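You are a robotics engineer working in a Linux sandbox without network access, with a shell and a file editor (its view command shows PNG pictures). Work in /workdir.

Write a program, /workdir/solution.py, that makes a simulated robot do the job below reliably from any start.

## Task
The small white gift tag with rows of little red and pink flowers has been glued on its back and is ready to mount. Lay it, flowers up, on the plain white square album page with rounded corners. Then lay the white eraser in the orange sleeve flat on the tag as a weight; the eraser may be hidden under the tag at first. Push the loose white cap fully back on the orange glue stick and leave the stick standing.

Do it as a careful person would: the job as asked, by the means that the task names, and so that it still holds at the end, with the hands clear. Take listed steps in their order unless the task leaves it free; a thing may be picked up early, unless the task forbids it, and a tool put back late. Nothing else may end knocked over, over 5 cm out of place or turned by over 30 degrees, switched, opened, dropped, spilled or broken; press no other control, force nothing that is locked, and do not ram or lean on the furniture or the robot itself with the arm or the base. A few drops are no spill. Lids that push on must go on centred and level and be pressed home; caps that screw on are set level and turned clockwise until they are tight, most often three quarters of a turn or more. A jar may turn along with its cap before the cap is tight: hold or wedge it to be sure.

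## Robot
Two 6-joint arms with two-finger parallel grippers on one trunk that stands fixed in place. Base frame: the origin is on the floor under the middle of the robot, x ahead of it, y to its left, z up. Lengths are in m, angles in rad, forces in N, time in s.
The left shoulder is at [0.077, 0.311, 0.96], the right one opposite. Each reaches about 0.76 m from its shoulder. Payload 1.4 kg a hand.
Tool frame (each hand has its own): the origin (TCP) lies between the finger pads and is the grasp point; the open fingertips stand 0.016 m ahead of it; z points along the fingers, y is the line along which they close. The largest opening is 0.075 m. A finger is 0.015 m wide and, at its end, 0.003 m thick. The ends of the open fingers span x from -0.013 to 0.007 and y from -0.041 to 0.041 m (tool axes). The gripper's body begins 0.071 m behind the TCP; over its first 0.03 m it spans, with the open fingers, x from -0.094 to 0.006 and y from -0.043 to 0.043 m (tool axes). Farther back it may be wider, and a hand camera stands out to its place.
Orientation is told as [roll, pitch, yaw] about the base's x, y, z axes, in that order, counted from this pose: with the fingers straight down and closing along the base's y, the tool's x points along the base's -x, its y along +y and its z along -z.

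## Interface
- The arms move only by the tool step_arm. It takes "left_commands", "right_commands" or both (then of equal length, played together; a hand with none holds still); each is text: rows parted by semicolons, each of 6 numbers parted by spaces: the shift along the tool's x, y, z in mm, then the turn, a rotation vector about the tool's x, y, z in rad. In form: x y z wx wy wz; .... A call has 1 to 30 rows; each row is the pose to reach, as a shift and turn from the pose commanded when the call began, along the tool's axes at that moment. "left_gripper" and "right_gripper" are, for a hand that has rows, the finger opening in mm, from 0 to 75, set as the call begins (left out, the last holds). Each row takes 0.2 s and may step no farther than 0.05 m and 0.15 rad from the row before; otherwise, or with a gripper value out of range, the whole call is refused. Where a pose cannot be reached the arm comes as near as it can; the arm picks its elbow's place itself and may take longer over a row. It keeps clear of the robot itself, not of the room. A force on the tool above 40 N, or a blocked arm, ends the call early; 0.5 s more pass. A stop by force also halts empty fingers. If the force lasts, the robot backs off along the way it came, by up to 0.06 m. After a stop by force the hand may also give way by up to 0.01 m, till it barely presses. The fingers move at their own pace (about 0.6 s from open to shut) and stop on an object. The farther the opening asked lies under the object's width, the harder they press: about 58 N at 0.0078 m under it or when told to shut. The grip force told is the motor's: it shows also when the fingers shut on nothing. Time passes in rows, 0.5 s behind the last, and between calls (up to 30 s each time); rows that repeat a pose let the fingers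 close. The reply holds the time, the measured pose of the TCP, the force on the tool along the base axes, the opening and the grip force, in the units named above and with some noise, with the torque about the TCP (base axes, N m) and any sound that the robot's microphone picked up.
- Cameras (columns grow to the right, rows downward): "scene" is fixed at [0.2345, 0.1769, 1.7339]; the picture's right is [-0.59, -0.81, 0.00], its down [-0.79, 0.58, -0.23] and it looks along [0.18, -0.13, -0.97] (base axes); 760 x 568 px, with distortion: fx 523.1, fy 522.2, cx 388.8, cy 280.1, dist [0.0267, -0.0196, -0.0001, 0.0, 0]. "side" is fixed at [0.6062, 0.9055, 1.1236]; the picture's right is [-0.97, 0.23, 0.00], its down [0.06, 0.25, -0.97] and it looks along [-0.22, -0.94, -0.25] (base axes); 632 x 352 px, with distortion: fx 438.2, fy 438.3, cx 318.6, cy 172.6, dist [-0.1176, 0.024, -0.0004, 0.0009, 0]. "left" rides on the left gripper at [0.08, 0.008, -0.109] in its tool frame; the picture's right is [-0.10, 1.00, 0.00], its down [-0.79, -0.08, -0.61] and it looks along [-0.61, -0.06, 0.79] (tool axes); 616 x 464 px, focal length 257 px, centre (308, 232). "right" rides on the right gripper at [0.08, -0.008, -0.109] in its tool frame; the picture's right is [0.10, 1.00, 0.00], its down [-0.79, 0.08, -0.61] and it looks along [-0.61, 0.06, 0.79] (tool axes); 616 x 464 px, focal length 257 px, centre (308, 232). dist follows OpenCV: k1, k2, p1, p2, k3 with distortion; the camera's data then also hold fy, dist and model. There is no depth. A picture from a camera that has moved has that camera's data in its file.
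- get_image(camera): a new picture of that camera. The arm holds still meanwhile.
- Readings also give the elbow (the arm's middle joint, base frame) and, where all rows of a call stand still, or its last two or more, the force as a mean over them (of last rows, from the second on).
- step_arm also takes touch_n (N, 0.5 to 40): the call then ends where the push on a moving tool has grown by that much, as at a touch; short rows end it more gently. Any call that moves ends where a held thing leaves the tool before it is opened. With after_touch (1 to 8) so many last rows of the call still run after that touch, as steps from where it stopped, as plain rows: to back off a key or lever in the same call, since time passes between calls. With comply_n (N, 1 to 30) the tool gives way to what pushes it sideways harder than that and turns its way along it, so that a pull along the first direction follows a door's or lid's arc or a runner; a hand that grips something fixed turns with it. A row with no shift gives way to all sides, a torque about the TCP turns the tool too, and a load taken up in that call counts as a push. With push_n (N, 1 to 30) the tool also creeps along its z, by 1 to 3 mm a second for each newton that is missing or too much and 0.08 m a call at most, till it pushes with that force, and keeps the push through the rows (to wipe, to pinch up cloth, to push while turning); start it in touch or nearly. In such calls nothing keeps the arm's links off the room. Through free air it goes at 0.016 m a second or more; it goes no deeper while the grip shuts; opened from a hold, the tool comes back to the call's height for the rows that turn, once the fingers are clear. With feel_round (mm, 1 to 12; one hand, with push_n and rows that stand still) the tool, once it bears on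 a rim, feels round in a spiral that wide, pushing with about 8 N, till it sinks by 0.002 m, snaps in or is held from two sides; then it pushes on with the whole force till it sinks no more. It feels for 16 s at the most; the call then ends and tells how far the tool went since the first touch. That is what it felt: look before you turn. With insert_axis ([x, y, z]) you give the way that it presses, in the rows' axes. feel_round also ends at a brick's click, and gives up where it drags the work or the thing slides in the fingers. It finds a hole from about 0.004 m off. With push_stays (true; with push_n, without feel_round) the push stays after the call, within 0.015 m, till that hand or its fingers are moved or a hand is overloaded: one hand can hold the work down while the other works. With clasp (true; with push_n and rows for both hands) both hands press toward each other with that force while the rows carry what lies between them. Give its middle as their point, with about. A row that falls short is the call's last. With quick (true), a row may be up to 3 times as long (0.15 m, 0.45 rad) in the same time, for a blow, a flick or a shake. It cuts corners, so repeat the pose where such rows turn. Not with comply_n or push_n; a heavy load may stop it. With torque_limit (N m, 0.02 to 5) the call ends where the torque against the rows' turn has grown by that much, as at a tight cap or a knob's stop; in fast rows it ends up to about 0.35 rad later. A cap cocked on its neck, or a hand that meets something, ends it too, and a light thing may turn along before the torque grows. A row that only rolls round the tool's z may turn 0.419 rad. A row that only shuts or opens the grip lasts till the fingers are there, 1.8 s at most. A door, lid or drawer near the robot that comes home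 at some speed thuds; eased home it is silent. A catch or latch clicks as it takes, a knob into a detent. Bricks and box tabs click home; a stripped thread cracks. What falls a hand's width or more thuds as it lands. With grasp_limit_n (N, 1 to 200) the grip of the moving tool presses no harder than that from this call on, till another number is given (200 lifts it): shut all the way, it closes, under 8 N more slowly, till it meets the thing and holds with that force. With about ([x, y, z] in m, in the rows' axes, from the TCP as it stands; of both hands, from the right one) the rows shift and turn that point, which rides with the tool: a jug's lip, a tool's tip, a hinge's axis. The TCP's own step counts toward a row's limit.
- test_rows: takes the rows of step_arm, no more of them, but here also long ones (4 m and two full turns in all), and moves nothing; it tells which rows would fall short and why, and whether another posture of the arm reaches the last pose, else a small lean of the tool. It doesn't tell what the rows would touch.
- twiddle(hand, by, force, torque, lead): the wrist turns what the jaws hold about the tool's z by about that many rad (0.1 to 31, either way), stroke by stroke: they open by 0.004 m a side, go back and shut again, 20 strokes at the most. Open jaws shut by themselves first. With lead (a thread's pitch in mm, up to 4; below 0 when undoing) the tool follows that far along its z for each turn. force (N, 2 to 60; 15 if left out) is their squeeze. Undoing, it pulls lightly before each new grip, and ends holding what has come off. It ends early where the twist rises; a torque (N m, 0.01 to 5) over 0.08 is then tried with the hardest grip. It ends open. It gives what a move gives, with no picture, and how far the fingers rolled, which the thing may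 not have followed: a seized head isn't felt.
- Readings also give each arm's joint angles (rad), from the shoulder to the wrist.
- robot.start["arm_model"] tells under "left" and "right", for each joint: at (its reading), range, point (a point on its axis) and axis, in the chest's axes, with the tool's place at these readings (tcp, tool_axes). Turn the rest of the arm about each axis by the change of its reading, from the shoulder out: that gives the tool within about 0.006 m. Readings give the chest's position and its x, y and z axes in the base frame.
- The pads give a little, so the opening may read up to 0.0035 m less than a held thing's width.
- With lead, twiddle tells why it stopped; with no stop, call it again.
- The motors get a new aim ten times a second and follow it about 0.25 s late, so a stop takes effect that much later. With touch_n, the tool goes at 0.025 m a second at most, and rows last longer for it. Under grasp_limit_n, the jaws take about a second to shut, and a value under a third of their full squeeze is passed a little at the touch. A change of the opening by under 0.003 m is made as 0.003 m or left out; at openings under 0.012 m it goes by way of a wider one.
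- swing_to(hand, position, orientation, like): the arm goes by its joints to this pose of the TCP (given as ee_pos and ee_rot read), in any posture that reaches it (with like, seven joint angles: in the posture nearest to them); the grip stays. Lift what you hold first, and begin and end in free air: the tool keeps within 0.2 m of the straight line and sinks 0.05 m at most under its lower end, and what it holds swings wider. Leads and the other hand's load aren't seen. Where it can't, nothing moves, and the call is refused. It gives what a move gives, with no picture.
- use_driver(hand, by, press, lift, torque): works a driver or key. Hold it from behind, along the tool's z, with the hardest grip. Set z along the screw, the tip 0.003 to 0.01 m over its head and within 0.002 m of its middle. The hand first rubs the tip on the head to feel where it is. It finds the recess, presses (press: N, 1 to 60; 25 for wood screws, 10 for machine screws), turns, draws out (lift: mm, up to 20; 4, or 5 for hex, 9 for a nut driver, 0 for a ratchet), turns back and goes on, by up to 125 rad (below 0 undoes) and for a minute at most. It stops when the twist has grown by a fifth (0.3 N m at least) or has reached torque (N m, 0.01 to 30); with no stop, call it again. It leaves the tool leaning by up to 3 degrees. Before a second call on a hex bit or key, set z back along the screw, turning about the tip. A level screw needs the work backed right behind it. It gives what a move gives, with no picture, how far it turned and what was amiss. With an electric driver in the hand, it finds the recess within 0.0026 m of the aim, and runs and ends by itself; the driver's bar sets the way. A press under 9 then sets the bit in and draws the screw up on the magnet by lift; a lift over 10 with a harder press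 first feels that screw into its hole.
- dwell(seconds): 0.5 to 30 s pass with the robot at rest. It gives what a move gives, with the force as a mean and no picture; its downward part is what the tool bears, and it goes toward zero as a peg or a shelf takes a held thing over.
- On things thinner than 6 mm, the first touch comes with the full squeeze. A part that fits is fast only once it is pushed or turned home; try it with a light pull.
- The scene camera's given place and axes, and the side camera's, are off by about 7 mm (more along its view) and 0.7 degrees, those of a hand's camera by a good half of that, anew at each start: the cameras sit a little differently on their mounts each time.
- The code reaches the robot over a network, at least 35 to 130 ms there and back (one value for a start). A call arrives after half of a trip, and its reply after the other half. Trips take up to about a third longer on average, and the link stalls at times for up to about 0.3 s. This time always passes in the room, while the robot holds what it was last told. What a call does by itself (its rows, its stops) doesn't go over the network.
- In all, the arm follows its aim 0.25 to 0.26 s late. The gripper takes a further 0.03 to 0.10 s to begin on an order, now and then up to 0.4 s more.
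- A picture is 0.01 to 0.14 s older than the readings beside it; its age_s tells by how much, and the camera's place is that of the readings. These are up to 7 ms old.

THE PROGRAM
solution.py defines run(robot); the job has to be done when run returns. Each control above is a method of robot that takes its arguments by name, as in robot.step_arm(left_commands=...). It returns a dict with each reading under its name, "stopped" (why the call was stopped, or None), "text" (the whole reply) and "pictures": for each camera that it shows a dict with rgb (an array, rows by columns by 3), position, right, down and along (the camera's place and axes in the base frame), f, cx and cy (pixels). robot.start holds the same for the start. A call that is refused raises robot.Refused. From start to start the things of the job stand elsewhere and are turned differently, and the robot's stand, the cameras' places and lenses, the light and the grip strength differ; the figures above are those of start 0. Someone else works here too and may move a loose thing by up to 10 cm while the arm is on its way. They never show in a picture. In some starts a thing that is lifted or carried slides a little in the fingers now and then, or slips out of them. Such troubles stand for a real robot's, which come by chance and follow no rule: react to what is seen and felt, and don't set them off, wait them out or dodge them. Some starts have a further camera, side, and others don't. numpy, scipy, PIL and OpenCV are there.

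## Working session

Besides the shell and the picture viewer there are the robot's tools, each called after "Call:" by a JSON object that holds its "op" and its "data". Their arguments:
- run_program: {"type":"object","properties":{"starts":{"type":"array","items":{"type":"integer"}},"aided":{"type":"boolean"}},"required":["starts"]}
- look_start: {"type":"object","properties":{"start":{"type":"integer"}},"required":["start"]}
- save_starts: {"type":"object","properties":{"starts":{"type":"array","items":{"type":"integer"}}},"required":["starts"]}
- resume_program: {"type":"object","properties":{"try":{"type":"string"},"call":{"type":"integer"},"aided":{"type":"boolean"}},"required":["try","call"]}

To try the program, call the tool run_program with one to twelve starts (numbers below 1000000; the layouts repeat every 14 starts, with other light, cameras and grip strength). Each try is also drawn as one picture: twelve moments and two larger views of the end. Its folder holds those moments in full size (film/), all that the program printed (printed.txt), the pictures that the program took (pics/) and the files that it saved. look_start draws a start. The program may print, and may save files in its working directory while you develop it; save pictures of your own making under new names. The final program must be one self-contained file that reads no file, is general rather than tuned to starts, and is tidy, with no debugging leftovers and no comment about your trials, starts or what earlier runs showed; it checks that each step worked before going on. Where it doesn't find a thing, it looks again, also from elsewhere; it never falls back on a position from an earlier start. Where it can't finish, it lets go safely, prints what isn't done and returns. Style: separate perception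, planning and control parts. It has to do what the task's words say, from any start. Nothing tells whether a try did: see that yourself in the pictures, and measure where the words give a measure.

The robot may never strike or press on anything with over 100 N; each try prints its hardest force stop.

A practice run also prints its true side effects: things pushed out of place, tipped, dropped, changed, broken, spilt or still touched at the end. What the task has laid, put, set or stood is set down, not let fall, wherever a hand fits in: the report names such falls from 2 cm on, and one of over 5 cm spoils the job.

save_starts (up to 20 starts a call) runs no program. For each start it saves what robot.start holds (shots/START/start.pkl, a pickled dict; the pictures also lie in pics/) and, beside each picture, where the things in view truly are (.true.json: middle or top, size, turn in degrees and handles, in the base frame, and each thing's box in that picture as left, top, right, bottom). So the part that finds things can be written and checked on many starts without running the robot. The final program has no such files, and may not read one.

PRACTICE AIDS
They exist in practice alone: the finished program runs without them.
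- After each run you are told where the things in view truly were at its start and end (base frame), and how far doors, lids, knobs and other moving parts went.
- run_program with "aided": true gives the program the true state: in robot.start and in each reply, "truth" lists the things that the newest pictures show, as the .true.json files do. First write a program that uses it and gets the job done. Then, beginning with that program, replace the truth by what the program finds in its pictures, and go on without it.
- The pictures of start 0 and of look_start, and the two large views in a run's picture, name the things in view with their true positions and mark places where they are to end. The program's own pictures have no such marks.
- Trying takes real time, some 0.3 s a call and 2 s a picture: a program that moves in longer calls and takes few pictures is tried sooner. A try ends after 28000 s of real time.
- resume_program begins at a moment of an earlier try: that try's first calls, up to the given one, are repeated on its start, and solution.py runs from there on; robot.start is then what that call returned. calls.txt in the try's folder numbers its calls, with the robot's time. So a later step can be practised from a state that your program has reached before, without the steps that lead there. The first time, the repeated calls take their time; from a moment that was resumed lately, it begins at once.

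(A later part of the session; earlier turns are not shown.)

```bash
cd /workdir && cat src/00_geometry* src/10_vision* src/20_shapes*
```

```text
"""Mount the floral tag on the album page, weigh it down with the eraser and cap the glue stick.

Parts: geometry, perception (pictures to poses), planning (poses to hand poses), control (hand
poses to motion) and the job's steps. Poses are 4 x 4 matrices in the base frame; lengths are in m.
"""
from functools import cached_property
from itertools import combinations, compress, product

import cv2
import numpy as np
from scipy import ndimage
from scipy.spatial.transform import Rotation

# ======================================================================================
# Geometry
# ======================================================================================

MM = 0.001
DEG = np.pi / 180
UP = np.array([0.0, 0.0, 1.0])
FINGERS_DOWN = np.diag([-1.0, 1.0, -1.0])


def unit(vector):
    vector = np.asarray(vector, float)
    return vector / np.maximum(np.linalg.norm(vector, axis=-1, keepdims=True), 1e-12)


def turn(rotation_vector):
    return cv2.Rodrigues(np.array(rotation_vector, float))[0]


def turn_of(rotation):
    return Rotation.from_matrix(rotation).as_rotvec()


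def make_pose(position=(0, 0, 0), rotation=np.eye(3)):
    pose = np.eye(4)
    pose[:3, :3], pose[:3, 3] = rotation, position
    return pose


def inverse(pose):
    return make_pose(-pose[:3, :3].T @ pose[:3, 3], pose[:3, :3].T)


def apply(pose, points):
    return np.asarray(points, float) @ pose[:3, :3].T + pose[:3, 3]


def shifted(pose, shift):
    return make_pose(pose[:3, 3] + shift, pose[:3, :3])


def nudged(pose, step):
    """The pose shifted by step[:3] and turned about its own origin by step[3:]."""
    return make_pose(pose[:3, 3] + step[:3], turn(step[3:]) @ pose[:3, :3])


def step_between(start, end):
    return np.r_[end[:3, 3] - start[:3, 3], turn_of(end[:3, :3] @ start[:3, :3].T)]


def axes_from(z_axis, y_hint):
    z = unit(z_axis)
    y = unit(y_hint - z * np.dot(y_hint, z))
    return np.column_stack([np.cross(y, z), y, z])


def heading(angle):
    return np.array([np.cos(angle), np.sin(angle), 0.0])


def bearing(vector):
    return np.arctan2(vector[1], vector[0])


def wrapped(angle, period=2 * np.pi):
    return (angle + period / 2) % period - period / 2


def flat_pose(position, yaw=0.0):
    return make_pose(position, turn(UP * yaw))


def yaw_of(pose):
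    return bearing(pose[:3, 0])


def angle_between(first, second):
    return np.arccos(np.clip(np.dot(unit(first), unit(second)), -1, 1))


def level_distance(first, second):
    return np.hypot(*(np.asarray(first)[:2] - np.asarray(second)[:2]))


class Trouble(Exception):
    """A step could not be carried out as planned."""


# ======================================================================================
# Perception: cameras and outline fitting
# ======================================================================================

class View:
    """A picture together with its camera, whose pose may be tilted by lean_doubt."""

    def __init__(self, picture, pose=None, lean_doubt=0.7 * DEG):
        self.rgb, self.lean_doubt = picture["rgb"].astype(np.float32), lean_doubt
        self.pose = camera_pose(picture) if pose is None else pose
        self.focal = np.array([picture["f"], picture.get("fy", picture["f"])], float)
        self.centre = np.array([picture["cx"], picture["cy"]], float) - 0.5
        self.distortion = np.array(picture.get("dist", np.zeros(5)), float)
        self.hidden = np.zeros(self.rgb.shape[:2], bool)
        self._tones, self._slopes = {}, {}

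    @cached_property
    def smooth(self):
        return cv2.GaussianBlur(self.rgb, (0, 0), 0.6)

    @cached_property
    def patches(self):
        return Patches(self)

    def project(self, points):
        local = apply(inverse(self.pose), points)
        x, y = (local[..., i] / np.maximum(local[..., 2], 0.005) for i in (0, 1))
        k1, k2, p1, p2, k3 = self.distortion
        r2 = np.minimum(x * x + y * y, 1.5)
        radial = 1 + r2 * (k1 + r2 * (k2 + r2 * k3))
        bent = np.stack([x * radial + 2 * p1 * x * y + p2 * (r2 + 2 * x * x),
                         y * radial + p1 * (r2 + 2 * y * y) + 2 * p2 * x * y], -1)
        return bent * self.focal + self.centre

    def on_level(self, pixels, height):
        """The points at this height that the pixels show."""
        plain = (np.asarray(pixels, float).reshape(-1, 1, 2) - self.centre) / self.focal
        plain = cv2.undistortPoints(plain, np.eye(3), self.distortion)[:, 0]
        rays = np.c_[plain, np.ones(len(plain))] @ self.pose[:3, :3].T
        eye = self.pose[:3, 3]
        return eye + rays * ((height - eye[2]) / np.minimum(rays[:, 2:], -1e-3))

    def shows(self, pixels, border=3):
        rows, columns = self.hidden.shape
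        u, v = np.round(pixels[..., 0]).astype(int), np.round(pixels[..., 1]).astype(int)
        inside = (u >= border) & (u < columns - border) & (v >= border) & (v < rows - border)
        return inside & ~self.hidden[v.clip(0, rows - 1), u.clip(0, columns - 1)]

    def hide(self, points, margin=3):
        """Marks the convex hull of the points as covered by something else."""
        mask = np.zeros(self.hidden.shape, np.uint8)
        hull = cv2.convexHull(self.project(points).clip(-4000, 4000).round().astype(np.int32))
        cv2.fillConvexPoly(mask, hull, 1)
        self.hidden |= cv2.dilate(mask, np.ones((2 * margin + 1,) * 2, np.uint8)) > 0

    def tone(self, name):
        """The picture as channels in which the inside of an outline stands out."""
        if name not in self._tones:
            red, green, blue = cv2.split(self.rgb)
            grey = (red + green + blue) / 3
            self._tones[name] = {"light": lambda: grey[..., None],
                                 "dark": lambda: -grey[..., None],
                                 "red": lambda: red[..., None],
                                 "not blue": lambda: -blue[..., None],
                                 "orange": lambda: (0.6 * red + 0.4 * green - blue)[..., None],
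                                 "any": lambda: self.rgb / np.sqrt(3)}[name]()
        return self._tones[name]

    def slopes(self, name):
        """How a tone changes from column to column and from row to row."""
        if name not in self._slopes:
            self._slopes[name] = np.gradient(ndimage.gaussian_filter(self.tone(name), (1.5, 1.5, 0)),
                                             axis=(1, 0))
        return self._slopes[name]

    def colours(self, points):
        """The colours at those of the points that the picture shows."""
        pixels = self.project(points)
        return sample(self.smooth, pixels[self.shows(pixels)])


def camera_pose(picture):
    return make_pose(picture["position"], axes_from(picture["along"], np.array(picture["down"])))


def sample(image, pixels):
    """Interpolated values of an image (rows, columns, channels) at an array of pixels."""
    where = [pixels[..., 1], pixels[..., 0]]
    return np.stack([ndimage.map_coordinates(image[..., c], where, order=1, mode="nearest")
                     for c in range(image.shape[2])], -1)


class Outline:
    """Points on a thing's visible edges, in its own frame, with the edges' directions."""

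    def __init__(self):
        self.points, self.tangents, self.outwards = (np.zeros((0, 3)) for _ in range(3))
        self.tones = np.zeros(0, "U8")

    def add(self, points, tangents, outwards, tone):
        self.points = np.vstack([self.points, points])
        self.tangents = np.vstack([self.tangents, np.broadcast_to(unit(tangents), points.shape)])
        self.outwards = np.vstack([self.outwards, np.broadcast_to(unit(outwards), points.shape)])
        self.tones = np.r_[self.tones, [tone] * len(points)]
        return self

    def line(self, start, end, outward, count, tone):
        start, end = np.array(start, float), np.array(end, float)
        shares = (np.arange(count)[:, None] + 1) / (count + 1)
        return self.add(start + shares * (end - start), end - start, outward, tone)

    def arc(self, radius, height, angles, outward, tone):
        """A part of a circle round the z axis; outward None means away from the axis."""
        spokes = np.c_[np.cos(angles), np.sin(angles), np.zeros(len(angles))]
        return self.add(radius * spokes + height * UP, np.cross(UP, spokes),
                        spokes if outward is None else outward, tone)

    def seen(self, view, pose):
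        """Places in the base frame, pixels and outward normals in the picture."""
        places = apply(pose, self.points)
        pixels = view.project(places)
        along = unit(view.project(apply(pose, self.points + 1e-4 * self.tangents)) - pixels)
        out = view.project(apply(pose, self.points + 1e-4 * self.outwards)) - pixels
        normals = along[:, ::-1] * [1, -1]
        return places, pixels, normals * np.where((normals * out).sum(1) < 0, -1, 1)[:, None]


def find_edges(view, pixels, normals, tones, reach):
    """Offset along each normal to the strongest edge within reach, and that edge's strength."""
    steps = np.arange(-reach - 2.5, reach + 2.6, 0.5)
    offsets, strengths = np.zeros(len(pixels)), np.zeros(len(pixels))
    for tone in set(tones):
        chosen = tones == tone
        normal = normals[chosen][:, None, None]
        across = np.array([-1.0, 0.0, 1.0])[None, None, :, None] * normal[..., ::-1] * [1, -1]
        grid = pixels[chosen][:, None, None] + steps[None, :, None, None] * normal + across
        profile = sample(view.tone(tone), grid).mean(2)
        slope = -2 * ndimage.gaussian_filter1d(profile, 1.4, axis=1, order=1)
        slope = np.linalg.norm(slope, axis=2) if tone == "any" else slope[..., 0]
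        peaks = (slope >= np.roll(slope, 1, 1)) & (slope >= np.roll(slope, -1, 1))
        favoured = peaks * np.sqrt(np.maximum(slope, 0)) * np.exp(-0.5 * (steps / reach) ** 2)
        best = favoured[:, 5:-5].argmax(1) + 5
        rows = np.arange(len(best))
        before, peak, after = (slope[rows, best + k] for k in (-1, 0, 1))
        vertex = (before - after) / np.minimum(before - 2 * peak + after, -1e-6)
        offsets[chosen] = steps[best] + 0.25 * vertex.clip(-1, 1)
        strengths[chosen] = peak * peaks[rows, best]
    return offsets, strengths


class Sighting:
    """A fitted pose. Support is the share of the visible outline that lies on edges, and
    quality the same with each point counted by how well it does."""

    def __init__(self, pose, support, quality, visible):
        self.pose, self.support, self.quality, self.visible = pose, support, quality, visible
        self.position, self.up = pose[:3, 3], pose[:3, 2]


def fit_outline(view, shape, guess, doubt, reaches=(6, 4, 3, 2, 2, 2), prior=None, axes=np.eye(3)):
    """Moves the shape from the guess onto the picture's edges.

    doubt holds the standard deviations of the prior pose along the axes: three shifts, three turns.
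    """
    pose = guess
    prior = guess if prior is None else prior
    both = np.kron(np.eye(2), axes)
    stiffness = both @ np.diag(1 / np.square(doubt)) @ both.T
    for reach in reaches:
        outline = shape.outline(apply(inverse(pose), view.pose[:3, 3]))
        places, pixels, normals = outline.seen(view, pose)
        visible = view.shows(pixels)
        offsets, strengths = find_edges(view, pixels, normals, outline.tones, reach)
        edges = pixels + offsets[:, None] * normals
        trust = visible * np.clip(strengths / FIRM_EDGE, 0, 1) ** 2
        scatter = 0.3 if reach <= 2 else reach / 4
        for _ in range(3):
            places = apply(pose, outline.points)
            pixels = view.project(places)
            misses = ((edges - pixels) * normals).sum(1)
            pull = np.stack([((view.project(places + 1e-5 * axis) - pixels) * normals).sum(1)
                             for axis in np.eye(3)], 1) / 1e-5
            jacobian = np.c_[pull, np.cross(places - pose[:3, 3], pull)]
            weights = trust / (1 + (misses / (1.5 * scatter)) ** 2) / scatter ** 2
            hessian = jacobian.T @ (jacobian * weights[:, None]) + stiffness
            force = jacobian.T @ (weights * misses) + stiffness @ step_between(pose, prior)
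            pose = nudged(pose, np.linalg.solve(hessian, force))
    shares = (visible & (strengths > FAINT_EDGE)) / max(visible.sum(), 1)
    return Sighting(pose, shares @ (np.abs(misses) < 0.8), shares @ (1 / (1 + (misses / 0.4) ** 2)),
                    visible.mean())


def search_outline(view, shape, guess, radius, count=3):
    """The guess moved across the line of sight to the best matches within radius pixels."""
    outline = shape.outline(apply(inverse(guess), view.pose[:3, 3]))
    _, pixels, normals = outline.seen(view, guess)
    size = 2 * radius + 1
    score, seen = np.zeros((size, size), np.float32), np.zeros((size, size), np.float32)
    pad = radius + size
    shown = np.pad(~view.hidden, pad).astype(np.float32)
    for tone in set(outline.tones):
        slopes = [np.pad(slope, ((pad, pad), (pad, pad), (0, 0))) for slope in view.slopes(tone)]
        chosen = outline.tones == tone
        for (u, v), normal in zip(np.round(pixels[chosen]).astype(int) + size, normals[chosen]):
            if not (0 <= u <= shown.shape[1] - size and 0 <= v <= shown.shape[0] - size):
                continue
            window = np.s_[v:v + size, u:u + size]
            across, down = slopes[0][window], slopes[1][window]
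            rise = -(across * normal[0] + down * normal[1])
            rise = np.linalg.norm(rise, axis=2) if tone == "any" else rise[..., 0]
            total = np.sqrt((across ** 2 + down ** 2).sum(2))
            score += shown[window] * rise * np.abs(rise) / (total ** 2 + FAINT_EDGE ** 2)
            seen += shown[window]
    score /= np.maximum(seen, 0.7 * len(pixels))
    depth = apply(inverse(view.pose), guess[:3, 3])[2]
    matches = []
    for _ in range(count):
        v, u = np.unravel_index(score.argmax(), score.shape)
        slide = view.pose[:3, :2] @ (np.array([u - radius, v - radius]) / view.focal * depth)
        matches.append(shifted(guess, slide))
        cv2.circle(score, (int(u), int(v)), 6, -1.0, -1)
    return matches


FAINT_EDGE, FIRM_EDGE = 2.0, 5.0    # grey levels per pixel


# ======================================================================================
# Perception: the shapes of the things and of the fingers
# ======================================================================================

TABLE = 0.76    # height of the table top


class Card:
    """A flat sheet round its origin, given by the straight stretches of its edge."""

    def __init__(self, stretches, tone):
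        self.edge = Outline()
        self.corners = np.array([[*point, 0.0] for pair in stretches for point in pair]) * MM
        for start, end in zip(self.corners[::2], self.corners[1::2]):
            count = max(3, round(np.linalg.norm(end - start) / (3 * MM)))
            self.edge.line(start, end, np.cross(end - start, UP), count, tone)

    def outline(self, eye):
        return self.edge


def closed(corners):
    return list(zip(corners, corners[1:] + corners[:1]))


# The tag's x axis points from its edge with the two clipped corners to its plain long edge.
TAG_HALF_WIDTH = 25 * MM
TAG = Card(closed([(25, -34), (25, 34), (-14, 34), (-25, 25), (-25, -25), (-14, -34)]), "red")
PAGE = Card([((40, -33), (40, 33)), ((35, 38), (-35, 38)),
             ((-40, 33), (-40, -33)), ((-35, -38), (35, -38))], "light")


class Blocks:
    """Boxes in a row along x, each (from, to, tone), that stand on their origin's plane."""

    def __init__(self, width, height, blocks):
        self.width, self.height, self.blocks = width * MM, height * MM, blocks

    def outline(self, eye):
        outline, axes = Outline(), np.eye(3)
        for start, end, tone in self.blocks:
            middle = np.array([(start + end) / 2 * MM, 0, self.height / 2])
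            half = np.array([(end - start) * MM, self.width, self.height]) / 2
            faces = [(k, side * axes[k]) for k in range(3) for side in (1, -1)]
            facing = [normal @ (eye - middle) > half[k] for k, normal in faces]
            for (i, front), (j, back) in product(compress(faces, facing),
                                                 compress(faces, np.logical_not(facing))):
                if i != j and (tone == "orange" or back[0] < 1):
                    centre, along = middle + (front + back) * half, np.cross(front, back) * half
                    count = max(2, round(np.linalg.norm(along) / (1.3 * MM)))
                    outline.line(centre - along, centre + along, front + back, count, tone)
        return outline


# The eraser's x axis points from its bare end to its sleeve.
SLEEVE = Blocks(22, 12, [(-9, 29, "orange")])
ERASER = Blocks(22, 12, [(-9, 29, "orange"), (-31, -9, "light")])
ERASER_LENGTH = 62 * MM
ERASER_CORNERS = MM * np.array(list(product((-31, 31), (-11, 11), (0, 12))))


class Turned:
    """A round thing whose origin lies on its axis, at its foot by default; measures in mm.

    A wall runs from one (radius, height) to another and has a tone. A rim has a (radius, height),
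    the side of it that shows, the way out of the thing (1 is up) and a tone.
    """

    def __init__(self, walls, rims, origin=0.0):
        self.walls, self.rims, self.origin = walls, rims, origin

    def outline(self, eye):
        outline, toward, distance = Outline(), bearing(eye), np.hypot(*eye[:2]) / MM
        for low, high, tone in self.walls:
            graze = np.arccos(min(low[0] / distance, 0.95))
            for spoke in (heading(toward - graze), heading(toward + graze)):
                ends = [(radius * spoke + height * UP) * MM for radius, height in (low, high)]
                outline.line(*ends, spoke, round((high[1] - low[1]) / 2), tone)
        for (radius, height), side, outward, tone in self.rims:
            angles = toward + (np.pi if side == "far" else 0) + np.linspace(-1.15, 1.15, 15)
            outline.arc(radius * MM, height * MM, angles, outward * UP, tone)
        outline.points -= self.origin * UP
        return outline


CAP_RADIUS, CAP_HEIGHT, NECK_TOP = 13.15 * MM, 33.5 * MM, 75.6 * MM
SEATED_DEPTH = 11.6 * MM    # how far the neck reaches into the cap when the cap is home
CAP_HULL = np.array([CAP_RADIUS * heading(angle) + height * UP
                     for angle in np.arange(16) * np.pi / 8 for height in (0, CAP_HEIGHT)])
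BODY_WALLS = [((13.7, 0), (13.7, 8), "light"), ((12.8, 11), (12.8, 59), "any")]
BODY_RIMS = [((13.7, 0), "near", -1, "light"), ((13, 8.9), "near", -1, "not blue"),
             ((12.8, 62.1), "near", 1, "not blue")]
CAP = Turned([((13.15, 1), (12.9, 31), "light")],
             [((13.1, 0), "near", -1, "light"), ((12.5, 33), "far", 1, "light")])
STICK = Turned(BODY_WALLS + [((11.4, 69), (11.4, 75), "any")],
               BODY_RIMS + [((11.5, 75.6), "near", -1, "light"), ((11.5, 75.6), "far", 1, "any")])
CAPPED_STICK = Turned(BODY_WALLS + [((13.15, 65), (12.9, 95), "light")],
                      BODY_RIMS + [((12.5, 97), "far", 1, "light")])
BODY_FROM_NECK = Turned(BODY_WALLS, BODY_RIMS, origin=NECK_TOP)

FINGERTIP = 15.5 * MM
# One finger's edge as the hand camera sees it: along the pad, round the tip, back along the
# outside. Tool axes, with y counted outward from the pad.
FINGER_EDGE = MM * np.array([[-36.9, 0, -27.7], [-7.2, 0, 15.0], [5.2, 0, 15.2], [5.8, 2.6, 15.6],
                             [6.0, 7.4, -11.8], [6.2, 20.8, -44.4]])


class Fingers:
    def __init__(self, opening):
        self.edge, self.hulls = Outline(), []
        for side in (1, -1):
            corners = (FINGER_EDGE + [0, opening / 2, 0]) * [1, side, 1]
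            outwards = [(0, -side, 0), (0, -side, 0), (0, 0, 1), (0, side, 0), (0, side, 0)]
            for k, count in enumerate((10, 3, 2, 7, 10)):
                self.edge.line(corners[k], corners[k + 1], outwards[k], count, "dark")
            root = MM * np.array([[6, 0, -66], [6, 29, -64], [-65, 0, -64], [-65, 18, -64]])
            root = (root + [0, opening / 2, 0]) * [1, side, 1]
            self.hulls += [corners[:5], np.vstack([corners[[0, 4, 5]], root])]
        self.hulls.append(MM * np.array([[x, y, z] for x in (7, -94) for y in (-50, 50)
                                         for z in (-62, -120)]))

    def outline(self, eye):
        return self.edge


def nominal_mount(side):
    """The pose of a hand's camera in its tool frame, by the robot's data sheet."""
    sign = 1 if side == "left" else -1
    along, right = [-0.6092, -0.0597 * sign, 0.7908], [-0.0975 * sign, 0.9952, 0]
    return make_pose([0.08, 0.008 * sign, -0.109], axes_from(along, np.cross(along, right)))


def fit_mount(picture, side, opening):
    """The camera's real pose in the tool frame, from how it sees the open fingers."""
    view, fingers = View(picture, nominal_mount(side)), Fingers(opening)
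    doubt = np.r_[[4 * MM] * 3, [0.2 * DEG] * 3]
    fits = [fit_outline(view, fingers, guess, doubt, (8, 6, 4, 3, 2, 2), np.eye(4))
            for guess in search_outline(view, fingers, np.eye(4), 22)]
    return inverse(max(fits, key=lambda fit: fit.support).pose) @ view.pose
```

```bash
cd /workdir && cat src/30_finding* src/40_kin* src/50_plan*
```

```text
# ======================================================================================
# Perception: finding the things
# ======================================================================================

WORK_AREA = np.array([[0.26, -0.52], [0.80, 0.48]])    # what the arms can reach of the table


class TopView:
    """A level plane as a camera shows it, on a grid whose columns run along x and rows along y."""

    def __init__(self, view, height, area=WORK_AREA, step=1.5 * MM):
        self.corner, self.step, self.height = area[0], step, height
        x, y = np.meshgrid(*(np.arange(low, high, step) for low, high in area.T))
        places = np.stack([x, y, np.full_like(x, height)], -1)
        pixels = view.project(places).astype(np.float32)
        self.valid = view.shows(pixels) & (apply(inverse(view.pose), places)[..., 2] > 0.03)
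        self.rgb = cv2.remap(view.smooth, pixels[..., 0], pixels[..., 1], cv2.INTER_LINEAR)

    def patches(self, mask, gap=3):
        """Pose and size of the smallest rectangle round each patch; x is its short way."""
        disc = cv2.getStructuringElement(cv2.MORPH_ELLIPSE, (gap, gap))
        mask = cv2.morphologyEx(np.uint8(mask & self.valid), cv2.MORPH_CLOSE, disc)
        found = []
        for contour in cv2.findContours(mask, cv2.RETR_EXTERNAL, cv2.CHAIN_APPROX_SIMPLE)[0]:
            middle, size, angle = cv2.minAreaRect(contour)
            pose = flat_pose([*(self.corner + np.array(middle) * self.step), self.height],
                             (angle + 90 * (size[0] > size[1])) * DEG)
            found.append((pose, (np.sort(size) + 1) * self.step))
        return found


class Patches:
    """The white and the orange patches on the table, as first hints of where things are."""

    def __init__(self, view):
        top = TopView(view, TABLE)
        self.table = np.median(top.rgb[top.valid], axis=0) + 1 if top.valid.any() else np.ones(3)
        shade = top.rgb / self.table
        self.white = top.patches(shade[..., 2] > 1.3)
        self.orange = top.patches(is_orange(shade) & (shade[..., 0] > 0.8))


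def is_orange(shade):
    """Shades are colours divided by the table's colour."""
    return shade[..., 0] > 1.55 * shade[..., 2]


def is_white(shade):
    return (shade[..., 2] > 1.1) & ~is_orange(shade)


def redness(rgb):
    return (rgb[..., 0] - rgb[..., 1]) / (rgb[..., 0] + rgb[..., 1] + 1)


def grid(xs, ys, height=0.0):
    """Points over a level rectangle, from measures in mm."""
    return MM * np.array([[x, y, height] for x in np.arange(*xs, 1.5) for y in np.arange(*ys, 1.5)])


class Kind:
    """How one of the job's things is recognised.

    Its origin rests at the given height. A fit counts from the given quality on. Only an outline
    that tells its own tilt well may level a hand's camera.
    """

    def __init__(self, name, shape, height, quality, levels):
        self.name, self.shape, self.height = name, shape, height
        self.quality, self.levels = quality, levels

    def doubt(self, view):
        tilt = view.lean_doubt if self.levels else 0.5 * DEG
        return np.array([0.012, 0.012, 0.012, tilt, tilt, 10 * DEG])

    def grounded(self, view, pose, above=0.0):
        """The thing upright at its height, such that its part this far up shows where pose does."""
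        place = view.on_level(view.project(pose[:3, 3]), self.height + above)[0]
        return flat_pose(place - above * UP, yaw_of(pose))

    def variants(self, pose):
        """The poses that are hard to tell from this one."""
        return [pose]


class CardKind(Kind):
    def __init__(self, name, shape, height, quality, flowered):
        super().__init__(name, shape, height, quality, levels=True)
        self.size, self.flowered = np.sort(np.ptp(shape.corners, axis=0)[:2]), flowered

    def hints(self, view):
        return [self.grounded(view, pose) for pose, size in view.patches.white
                if np.all(np.abs(size / self.size - 1) < 0.3)]

    guesses = hints

    def variants(self, pose):
        return [pose, pose @ flat_pose([0, 0, 0], np.pi if self.flowered else np.pi / 2)]

    def looks_right(self, view, pose):
        colours = view.colours(apply(pose, grid((-20, 20), (-27, 27))))
        if len(colours) < 50 or is_white(colours / view.patches.table).mean() < 0.6:
            return False
        return not self.flowered or np.ptp(np.percentile(redness(colours), [20, 90])) > 0.022


class EraserKind(Kind):
    def __init__(self, shape, height):
        super().__init__("eraser", shape, height, 0.5, levels=False)

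    def hints(self, view):
        return [self.grounded(view, pose, 10 * MM) for pose, size in view.patches.orange
                if 15 * MM < size[0] < 50 * MM and 28 * MM < size[1] < 65 * MM]

    def guesses(self, view):
        return [pose @ flat_pose(-10 * MM * heading(yaw), yaw)
                for pose in self.hints(view) for yaw in np.arange(4) * np.pi / 2]

    def looks_right(self, view, pose):
        sleeve, rubber = (view.colours(apply(pose, grid(xs, (-7, 8), 12))) / view.patches.table
                          for xs in ((-5, 26), (-28, -12)))
        return (min(len(sleeve), len(rubber)) > 10 and is_orange(sleeve).mean() > 0.6
                and is_orange(rubber).mean() < 0.3 and rubber[:, 2].mean() > 2 * sleeve[:, 2].mean())


class RoundKind(Kind):
    """A round thing on its foot, white at the height `white`, with or without the orange body."""

    def __init__(self, name, shape, quality, white, orange):
        super().__init__(name, shape, TABLE, quality, levels=orange)
        self.white, self.orange = white, orange

    def doubt(self, view):
        return np.r_[super().doubt(view)[:5], 1e-3]

    def hints(self, view):
        return [flat_pose(self.grounded(view, pose, self.white)[:3, 3])
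                for pose, size in view.patches.white if 12 * MM < size[0] < 65 * MM and size[1] < 0.16]

    def guesses(self, view):
        for hint in self.hints(view):
            distance = np.linalg.norm(hint[:3, 3] - view.pose[:3, 3])
            yield from search_outline(view, self.shape, hint, int(0.012 * view.focal[0] / distance), 2)

    def looks_right(self, view, pose):
        toward = bearing(apply(inverse(pose), view.pose[:3, 3]))
        heights = range(14, 58, 3) if self.orange else range(4, 32, 2)
        wall = [12.8 * heading(toward + angle) + height * UP
                for angle in np.linspace(-0.9, 0.9, 7) for height in heights]
        shade = view.colours(apply(pose, MM * np.array(wall))) / view.patches.table
        return len(shade) > 10 and (is_orange(shade) if self.orange else is_white(shade)).mean() > 0.4


PAGE_TOP = TABLE + 0.4 * MM
TAG_KIND = CardKind("floral tag", TAG, TABLE + 12.4 * MM, 0.8, flowered=True)
PAGE_KIND = CardKind("album page", PAGE, PAGE_TOP, 0.85, flowered=False)
ERASER_KIND = EraserKind(ERASER, TABLE)
WEIGHT_KIND = EraserKind(SLEEVE, PAGE_TOP + 0.4 * MM)    # on white paper only the sleeve stands out
CAP_KIND = RoundKind("cap", CAP, 0.7, 22 * MM, orange=False)
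STICK_KIND = RoundKind("glue stick", STICK, 0.5, 71 * MM, orange=True)
CAPPED_KIND = RoundKind("capped glue stick", CAPPED_STICK, 0.5, 85 * MM, orange=True)


def sightings(view, kind, guesses, least_visible):
    """The fits from these guesses that look like the thing, the best one first."""
    fits = [fit_outline(view, kind.shape, variant, kind.doubt(view))
            for guess in guesses for variant in kind.variants(guess)]
    say("    fits", kind.name, [(round(f.quality, 2), round(f.visible, 2), int(kind.looks_right(view, f.pose))) for f in sorted(fits, key=lambda f: -f.quality)[:3]])  # DEV
    fits = [fit for fit in fits if fit.quality > kind.quality and fit.visible > least_visible
            and abs(fit.position[2] - kind.height) < 0.035 and kind.looks_right(view, fit.pose)]
    return sorted(fits, key=lambda fit: -fit.quality)


def locate_near(view, kind, expected, radius):
    """The thing's sighting within radius pixels of where it is expected, or None."""
    guesses = [expected] + search_outline(view, kind.shape, expected, radius, 2)
    return next(iter(sightings(view, kind, guesses, 0.3)), None)


def locate(view, kind, expected=None):
    """The thing's sighting, sought round the expected pose and then in the whole picture."""
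    near = expected is not None and locate_near(view, kind, expected, 45)
    return near or next(iter(sightings(view, kind, kind.guesses(view), 0.6)), None)


def locate_flowers(view, page):
    """The pose of the tag that lies on or by the page, told by its flowers, or None."""
    top = TopView(view, page[2, 3], page[:2, 3] + np.array([[-0.075], [0.075]]), 0.7 * MM)
    paper = np.median(view.colours(apply(page, grid((-36, 36), (-34, 34)))), axis=0)
    if not np.isfinite(paper).all():
        return None
    light = ndimage.binary_fill_holes(top.rgb[..., 0] > 0.5 * (paper + view.patches.table)[0])
    petals = ndimage.binary_erosion(light, iterations=2) & (redness(top.rgb) > redness(paper) + 0.035)
    petals = ndimage.binary_opening(petals, np.ones((2, 2)))
    beds = [(pose, size) for pose, size in top.patches(petals, gap=25) if size[0] > 20 * MM]
    say("    flowers", [(size / MM).round() for pose, size in beds])  # DEV
    return next((pose for pose, size in beds if 30 * MM < size[0] < 56 * MM < size[1] < 76 * MM), None)


def locate_held(view, shape, tool, held):
    """The pose in the tool frame of a thing between the pads, which may have slid, or None."""
    expected = tool @ held
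    doubt = [2 * MM, 0.7 * MM, 2 * MM, 0.7 * DEG, 2 * DEG, 0.7 * DEG]
    fits = [fit_outline(view, shape, guess, doubt, (4, 3, 2, 2), expected, tool[:3, :3])
            for guess in [expected] + search_outline(view, shape, expected, 14, 2)]
    best = max(fits, key=lambda fit: fit.quality + 0.05 * (fit is fits[0]))
    say("    held", [round(f.quality, 2) for f in fits], step_between(held, inverse(tool) @ best.pose) * np.repeat([1e3, 57.3], 3))  # DEV
    return inverse(tool) @ best.pose if best.quality > 0.5 else None


def card_shows(view, tool):
    """Whether a card stands out of the shut fingers; the camera sees it edge on, as a light line."""
    line = view.project(apply(tool, MM * np.array([[x, 0, 35] for x in range(12, 32, 2)])))
    across = np.arange(-22, 22.5, 0.5)[:, None, None] * np.array([1.0, 0.0])
    profile = sample(view.tone("red"), line + across)[..., 0].mean(1)
    ridge = profile[14:-14] / np.maximum(profile[:-28], profile[28:])
    say("    ridge %.2f" % ridge.max())  # DEV
    return ridge.max() > 1.15


def locate_neck(view, cap, foot):
    """The stick under the cap that sits on it, as the pose of its neck's top, or None."""
    upright = make_pose(cap[:3, 3], axes_from(cap[:3, 3] - foot, cap[:3, 1]))
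    doubt = [0.7 * MM, 0.7 * MM, 5 * MM, 3 * DEG, 3 * DEG, 1e-3]
    fits = [fit_outline(view, BODY_FROM_NECK, shifted(upright, depth * MM * upright[:3, 2]), doubt)
            for depth in range(-3, 15, 3)]
    best = max(fits, key=lambda fit: fit.quality)
    say("    neck", [round(f.quality, 2) for f in fits])  # DEV
    return best.pose if best.quality > 0.45 else None

# ======================================================================================
# Planning: the arm's kinematics
# ======================================================================================

class Kinematics:
    """Forward and inverse kinematics of one arm over its six moving joints."""

    def __init__(self, start, side):
        model = start["arm_model"][side]
        limits = np.array(model["range"])
        self.moving = limits[:, 1] > limits[:, 0]
        self.low, self.high = limits[self.moving].T
        self.rest = np.array(model["at"])[self.moving]
        chest = make_pose(start["chest position"], np.array(start["chest axes"]).T)
        self.points = apply(chest, np.array(model["point"])[self.moving])
        self.axes = unit(np.array(model["axis"])[self.moving] @ chest[:3, :3].T)
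        tool_axes = Rotation.from_matrix(np.array(model["tool_axes"]).T).as_matrix()
        self.tool = chest @ make_pose(model["tcp"], tool_axes)
        self.base = self.points[0]

    def chain(self, joints):
        """The tool's pose, and a point and the axis of each joint."""
        motion, points, axes = np.eye(4), [], []
        for point, axis, angle in zip(self.points, self.axes, joints - self.rest):
            points.append(apply(motion, point))
            axes.append(motion[:3, :3] @ axis)
            rotation = turn(axis * angle)
            motion = motion @ make_pose(point - rotation @ point, rotation)
        return motion @ self.tool, np.array(points), np.array(axes)

    def forward(self, joints):
        return self.chain(joints)[0]

    def jacobian(self, joints, point=(0, 0, 0)):
        tool, points, axes = self.chain(joints)
        return tool, np.c_[np.cross(axes, apply(tool, point) - points), axes].T

    def solve(self, goal, near):
        """The joint angles near the given ones that come closest to the goal, and their miss."""
        joints, weights = np.array(near, float), np.array([1, 1, 1, 0.3, 0.3, 0.3])
        for _ in range(40):
            tool, jacobian = self.jacobian(joints)
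            miss, jacobian = step_between(tool, goal) * weights, jacobian * weights[:, None]
            step = np.linalg.solve(jacobian.T @ jacobian + 1e-4 * np.eye(6), jacobian.T @ miss)
            step *= min(1.0, 0.4 / max(np.abs(step).max(), 1e-9))
            moved = np.clip(joints + step, self.low, self.high)
            if np.abs(moved - joints).max() < 2e-5:
                break
            joints = moved
        return joints, np.linalg.norm(miss)

    def margin(self, joints):
        """How far the joints are from their limits and the elbow from being stretched out."""
        return min((joints - self.low).min(), (self.high - joints).min(), (joints[2] - 0.45) / 2)


    def posture(self, goal):
        """The usual posture for a pose and its margin, which is negative out of reach."""
        seed = np.array([bearing(goal[:3, 3] - self.base), 0.6, 1.5, 0.4, np.pi / 2, 0.0])
        seed[5] = np.clip(turn_of(self.forward(seed)[:3, :3].T @ goal[:3, :3])[2], -1.9, 1.9)
        joints, miss = self.solve(goal, seed)
        return joints, self.margin(joints) if miss < 0.5 * MM else -miss

# ======================================================================================
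# Planning: hand poses, and the choice between them
# ======================================================================================

SAFE_HEIGHT = TABLE + 0.14    # the tool passes over everything in the work area
TAG_OPENING = 14 * MM
TAG_AHEAD = 42 * MM           # how far the held tag stands out of the fingertips
CAP_OPENING = 46 * MM


class Attitude:
    """How a hand is turned: where its fingers head, how steeply they dip, and its roll."""

    def __init__(self, yaw, dip, roll=0.0):
        self.yaw, self.dip, self.ahead = yaw, dip, heading(yaw)
        along = np.cos(dip) * self.ahead - np.sin(dip) * UP
        self.rotation = turn(along * roll) @ axes_from(along, heading(yaw + np.pi / 2))

    def at(self, place, ahead, up, point=(0, 0, 0)):
        """The tool pose with its point this many mm ahead of the place and above the table."""
        target = np.r_[place[:2], TABLE] + MM * (ahead * self.ahead + up * UP)
        return make_pose(target - self.rotation @ point, self.rotation)


class Pinch(Attitude):
    """One finger above the other, to hold a card by its faces."""

    def __init__(self, yaw, dip):
        super().__init__(yaw, dip, np.pi / 2)

    def tip_at(self, place, ahead, up, opening=TAG_OPENING):
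        """The same for the inner edge of the lower fingertip."""
        return self.at(place, ahead, up, (0, -opening / 2, FINGERTIP))

    def laying(self, page, lift=0.0):
        """The held tag's far edge is this many mm over its place on the page."""
        ahead, up = 21 - TAG_AHEAD / MM * np.cos(self.dip), 1 + TAG_AHEAD / MM * np.sin(self.dip)
        return self.tip_at(page[:3, 3], ahead, up + lift, 0)


def filled(corners):
    """The corners of a convex part and points between them."""
    shares = np.linspace(0, 1, 6)[:, None]
    return np.vstack([first + shares * (second - first) for first, second in combinations(corners, 2)])


HAND_BODY = MM * np.vstack([filled(np.array(list(product(*spans)), float)) for spans in (
    ((7, -94), (-50, 50), (-68, -120)), ((0, -90), (-40, 40), (-120, -220)),
    ((0, 92), (-18, 18), (-100, -122)))])


def clearance(poses, opening, obstacles):
    """The hand's least distance from standing things, each (foot, height), and from the table."""
    fingers = np.vstack([filled(hull) for hull in Fingers(opening).hulls[:4]])
    body = np.vstack([apply(pose, HAND_BODY) for pose in poses])
    points = np.vstack([body] + [apply(pose, fingers) for pose in poses])
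    gaps = [np.maximum(np.hypot(*(points - foot)[:, :2].T) - 14 * MM, points[:, 2] - TABLE - height).min()
            for foot, height in obstacles]
    return min(gaps + [3 * (body[:, 2].min() - TABLE)])


def between(start, end, count):
    return [nudged(start, step_between(start, end) * (k + 1) / count) for k in range(count)]


class Planner:
    """Chooses for one arm the attitudes that it reaches with room to spare, clear of obstacles."""

    def __init__(self, kinematics, obstacles):
        self.kinematics, self.obstacles = kinematics, obstacles

    def outward(self, pose):
        return bearing(pose[:3, 3] - self.kinematics.base)

    def comfort(self, poses, opening, passed=()):
        """1 where all is well with room to spare, below 0 where the poses can't be taken."""
        margin = min(self.kinematics.posture(pose)[1] for pose in poses)
        return min(1, margin / 0.15, clearance([*poses, *passed], opening, self.obstacles) / 0.02)

    @staticmethod
    def best(options, comfort, what):
        """Of the options, each (drawback, choice), the one with the most comfort for its drawback."""
        top_score, top_choice = -np.inf, None
        for drawback, choice in sorted(options, key=lambda option: option[0]):
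            if 1 - drawback <= top_score:
                break
            ease = comfort(choice)
            if ease > 0 and ease - drawback > top_score:
                top_score, top_choice = ease - drawback, choice
        if top_choice is None:
            raise Trouble(f"the arm finds no way to {what}")
        say("  plan", what, "score %.2f" % top_score, [(round(a.yaw / DEG), round(a.dip / DEG)) for a in np.atleast_1d(top_choice)])  # DEV
        return top_choice

    def looking(self, place, height=125):
        """A pose from which the hand's camera sees the place and what lies round it."""
        options = [((66 - dip) / 100 + back / 200, (Attitude(self.outward(place), dip * DEG), back))
                   for dip in (66, 56, 46, 36) for back in (0, 50, 100)]
        poses = [(drawback, attitude.at(place[:3, 3], -back, height)) for drawback, (attitude, back) in options]
        return min(poses, key=lambda pose: pose[0] - min(1, self.kinematics.posture(pose[1])[1] / 0.1))[1]

    def tag_pick(self, tag):
        """The lower finger goes under a long edge of the tag."""
        options = [((dip - 31) / 30 + abs(skew) / 60, Pinch(yaw_of(tag) + side + skew * DEG, dip * DEG))
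                   for side in (0, np.pi) for dip in (31, 35, 40, 45) for skew in (0, -15, 15)]
        return self.best(options, lambda pinch: self.comfort(
            [pinch.tip_at(tag[:3, 3], -36, 4), pinch.tip_at(tag[:3, 3], -15, 45)], TAG_OPENING), "take the tag")

    def tag_lay(self, page, start):
        """The tag is to lie square with the page."""
        yaws = [(yaw_of(page) + side * np.pi / 2 + skew * DEG, abs(skew))
                for side in range(4) for skew in (0, -10, 10, -20, 20, -32, 32, 45)]
        options = [(skew / 70 + (dip - 31) / 60 + abs(wrapped(yaw - self.outward(page))) / 5, Pinch(yaw, dip * DEG))
                   for yaw, skew in yaws for dip in (31, 40, 50) if np.cos(yaw - self.outward(page)) > 0.3]
        return self.best(options, lambda pinch: self.comfort(
            [pinch.laying(page, 30), pinch.laying(page), pinch.tip_at(page[:3, 3], -45, 10)],
            TAG_OPENING, between(start, pinch.laying(page, 30), 4)), "lay the tag")

    def eraser_move(self, eraser, tag):
        """Attitudes with one dip that take the eraser by its ends and lay it along the tag."""
        def facing(yaw, pose):
            return self.outward(pose) + wrapped(yaw - self.outward(pose), np.pi)

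        pick_yaw, lay_yaw = facing(yaw_of(eraser) + np.pi / 2, eraser), facing(yaw_of(tag), tag)
        options = [(abs(dip - 62) / 80 + abs(skew) / 90,
                    (Attitude(pick_yaw, dip * DEG), Attitude(lay_yaw + skew * DEG, dip * DEG)))
                   for dip in (82, 72, 62, 55, 48, 42, 37) for skew in (0, -12, 12, -24, 24, -45, 45)]
        return self.best(options, lambda pair: self.comfort(
            [attitude.at(pose[:3, 3], 0, up) for attitude, pose in zip(pair, (eraser, tag)) for up in (17, 55)],
            75 * MM), "move the eraser")

    def cap_move(self, cap, stick):
        """Attitudes with one dip that take the cap and hold it over the stick."""
        options = [((66 - dip) / 60 + abs(skew) / 150,
                    (Attitude(self.outward(cap) + skew * DEG, dip * DEG), Attitude(self.outward(stick), dip * DEG)))
                   for dip in (66, 62, 58, 54, 50, 45, 40) for skew in (0, -25, 25, -50, 50, -80, 80)]
        return self.best(options, lambda pair: min(
            self.comfort([pair[0].at(cap[:3, 3], 0, up) for up in (28, 70)], CAP_OPENING),
            self.kinematics.posture(pair[1].at(stick[:3, 3], 0, 136))[1] / 0.12), "move the cap")
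```

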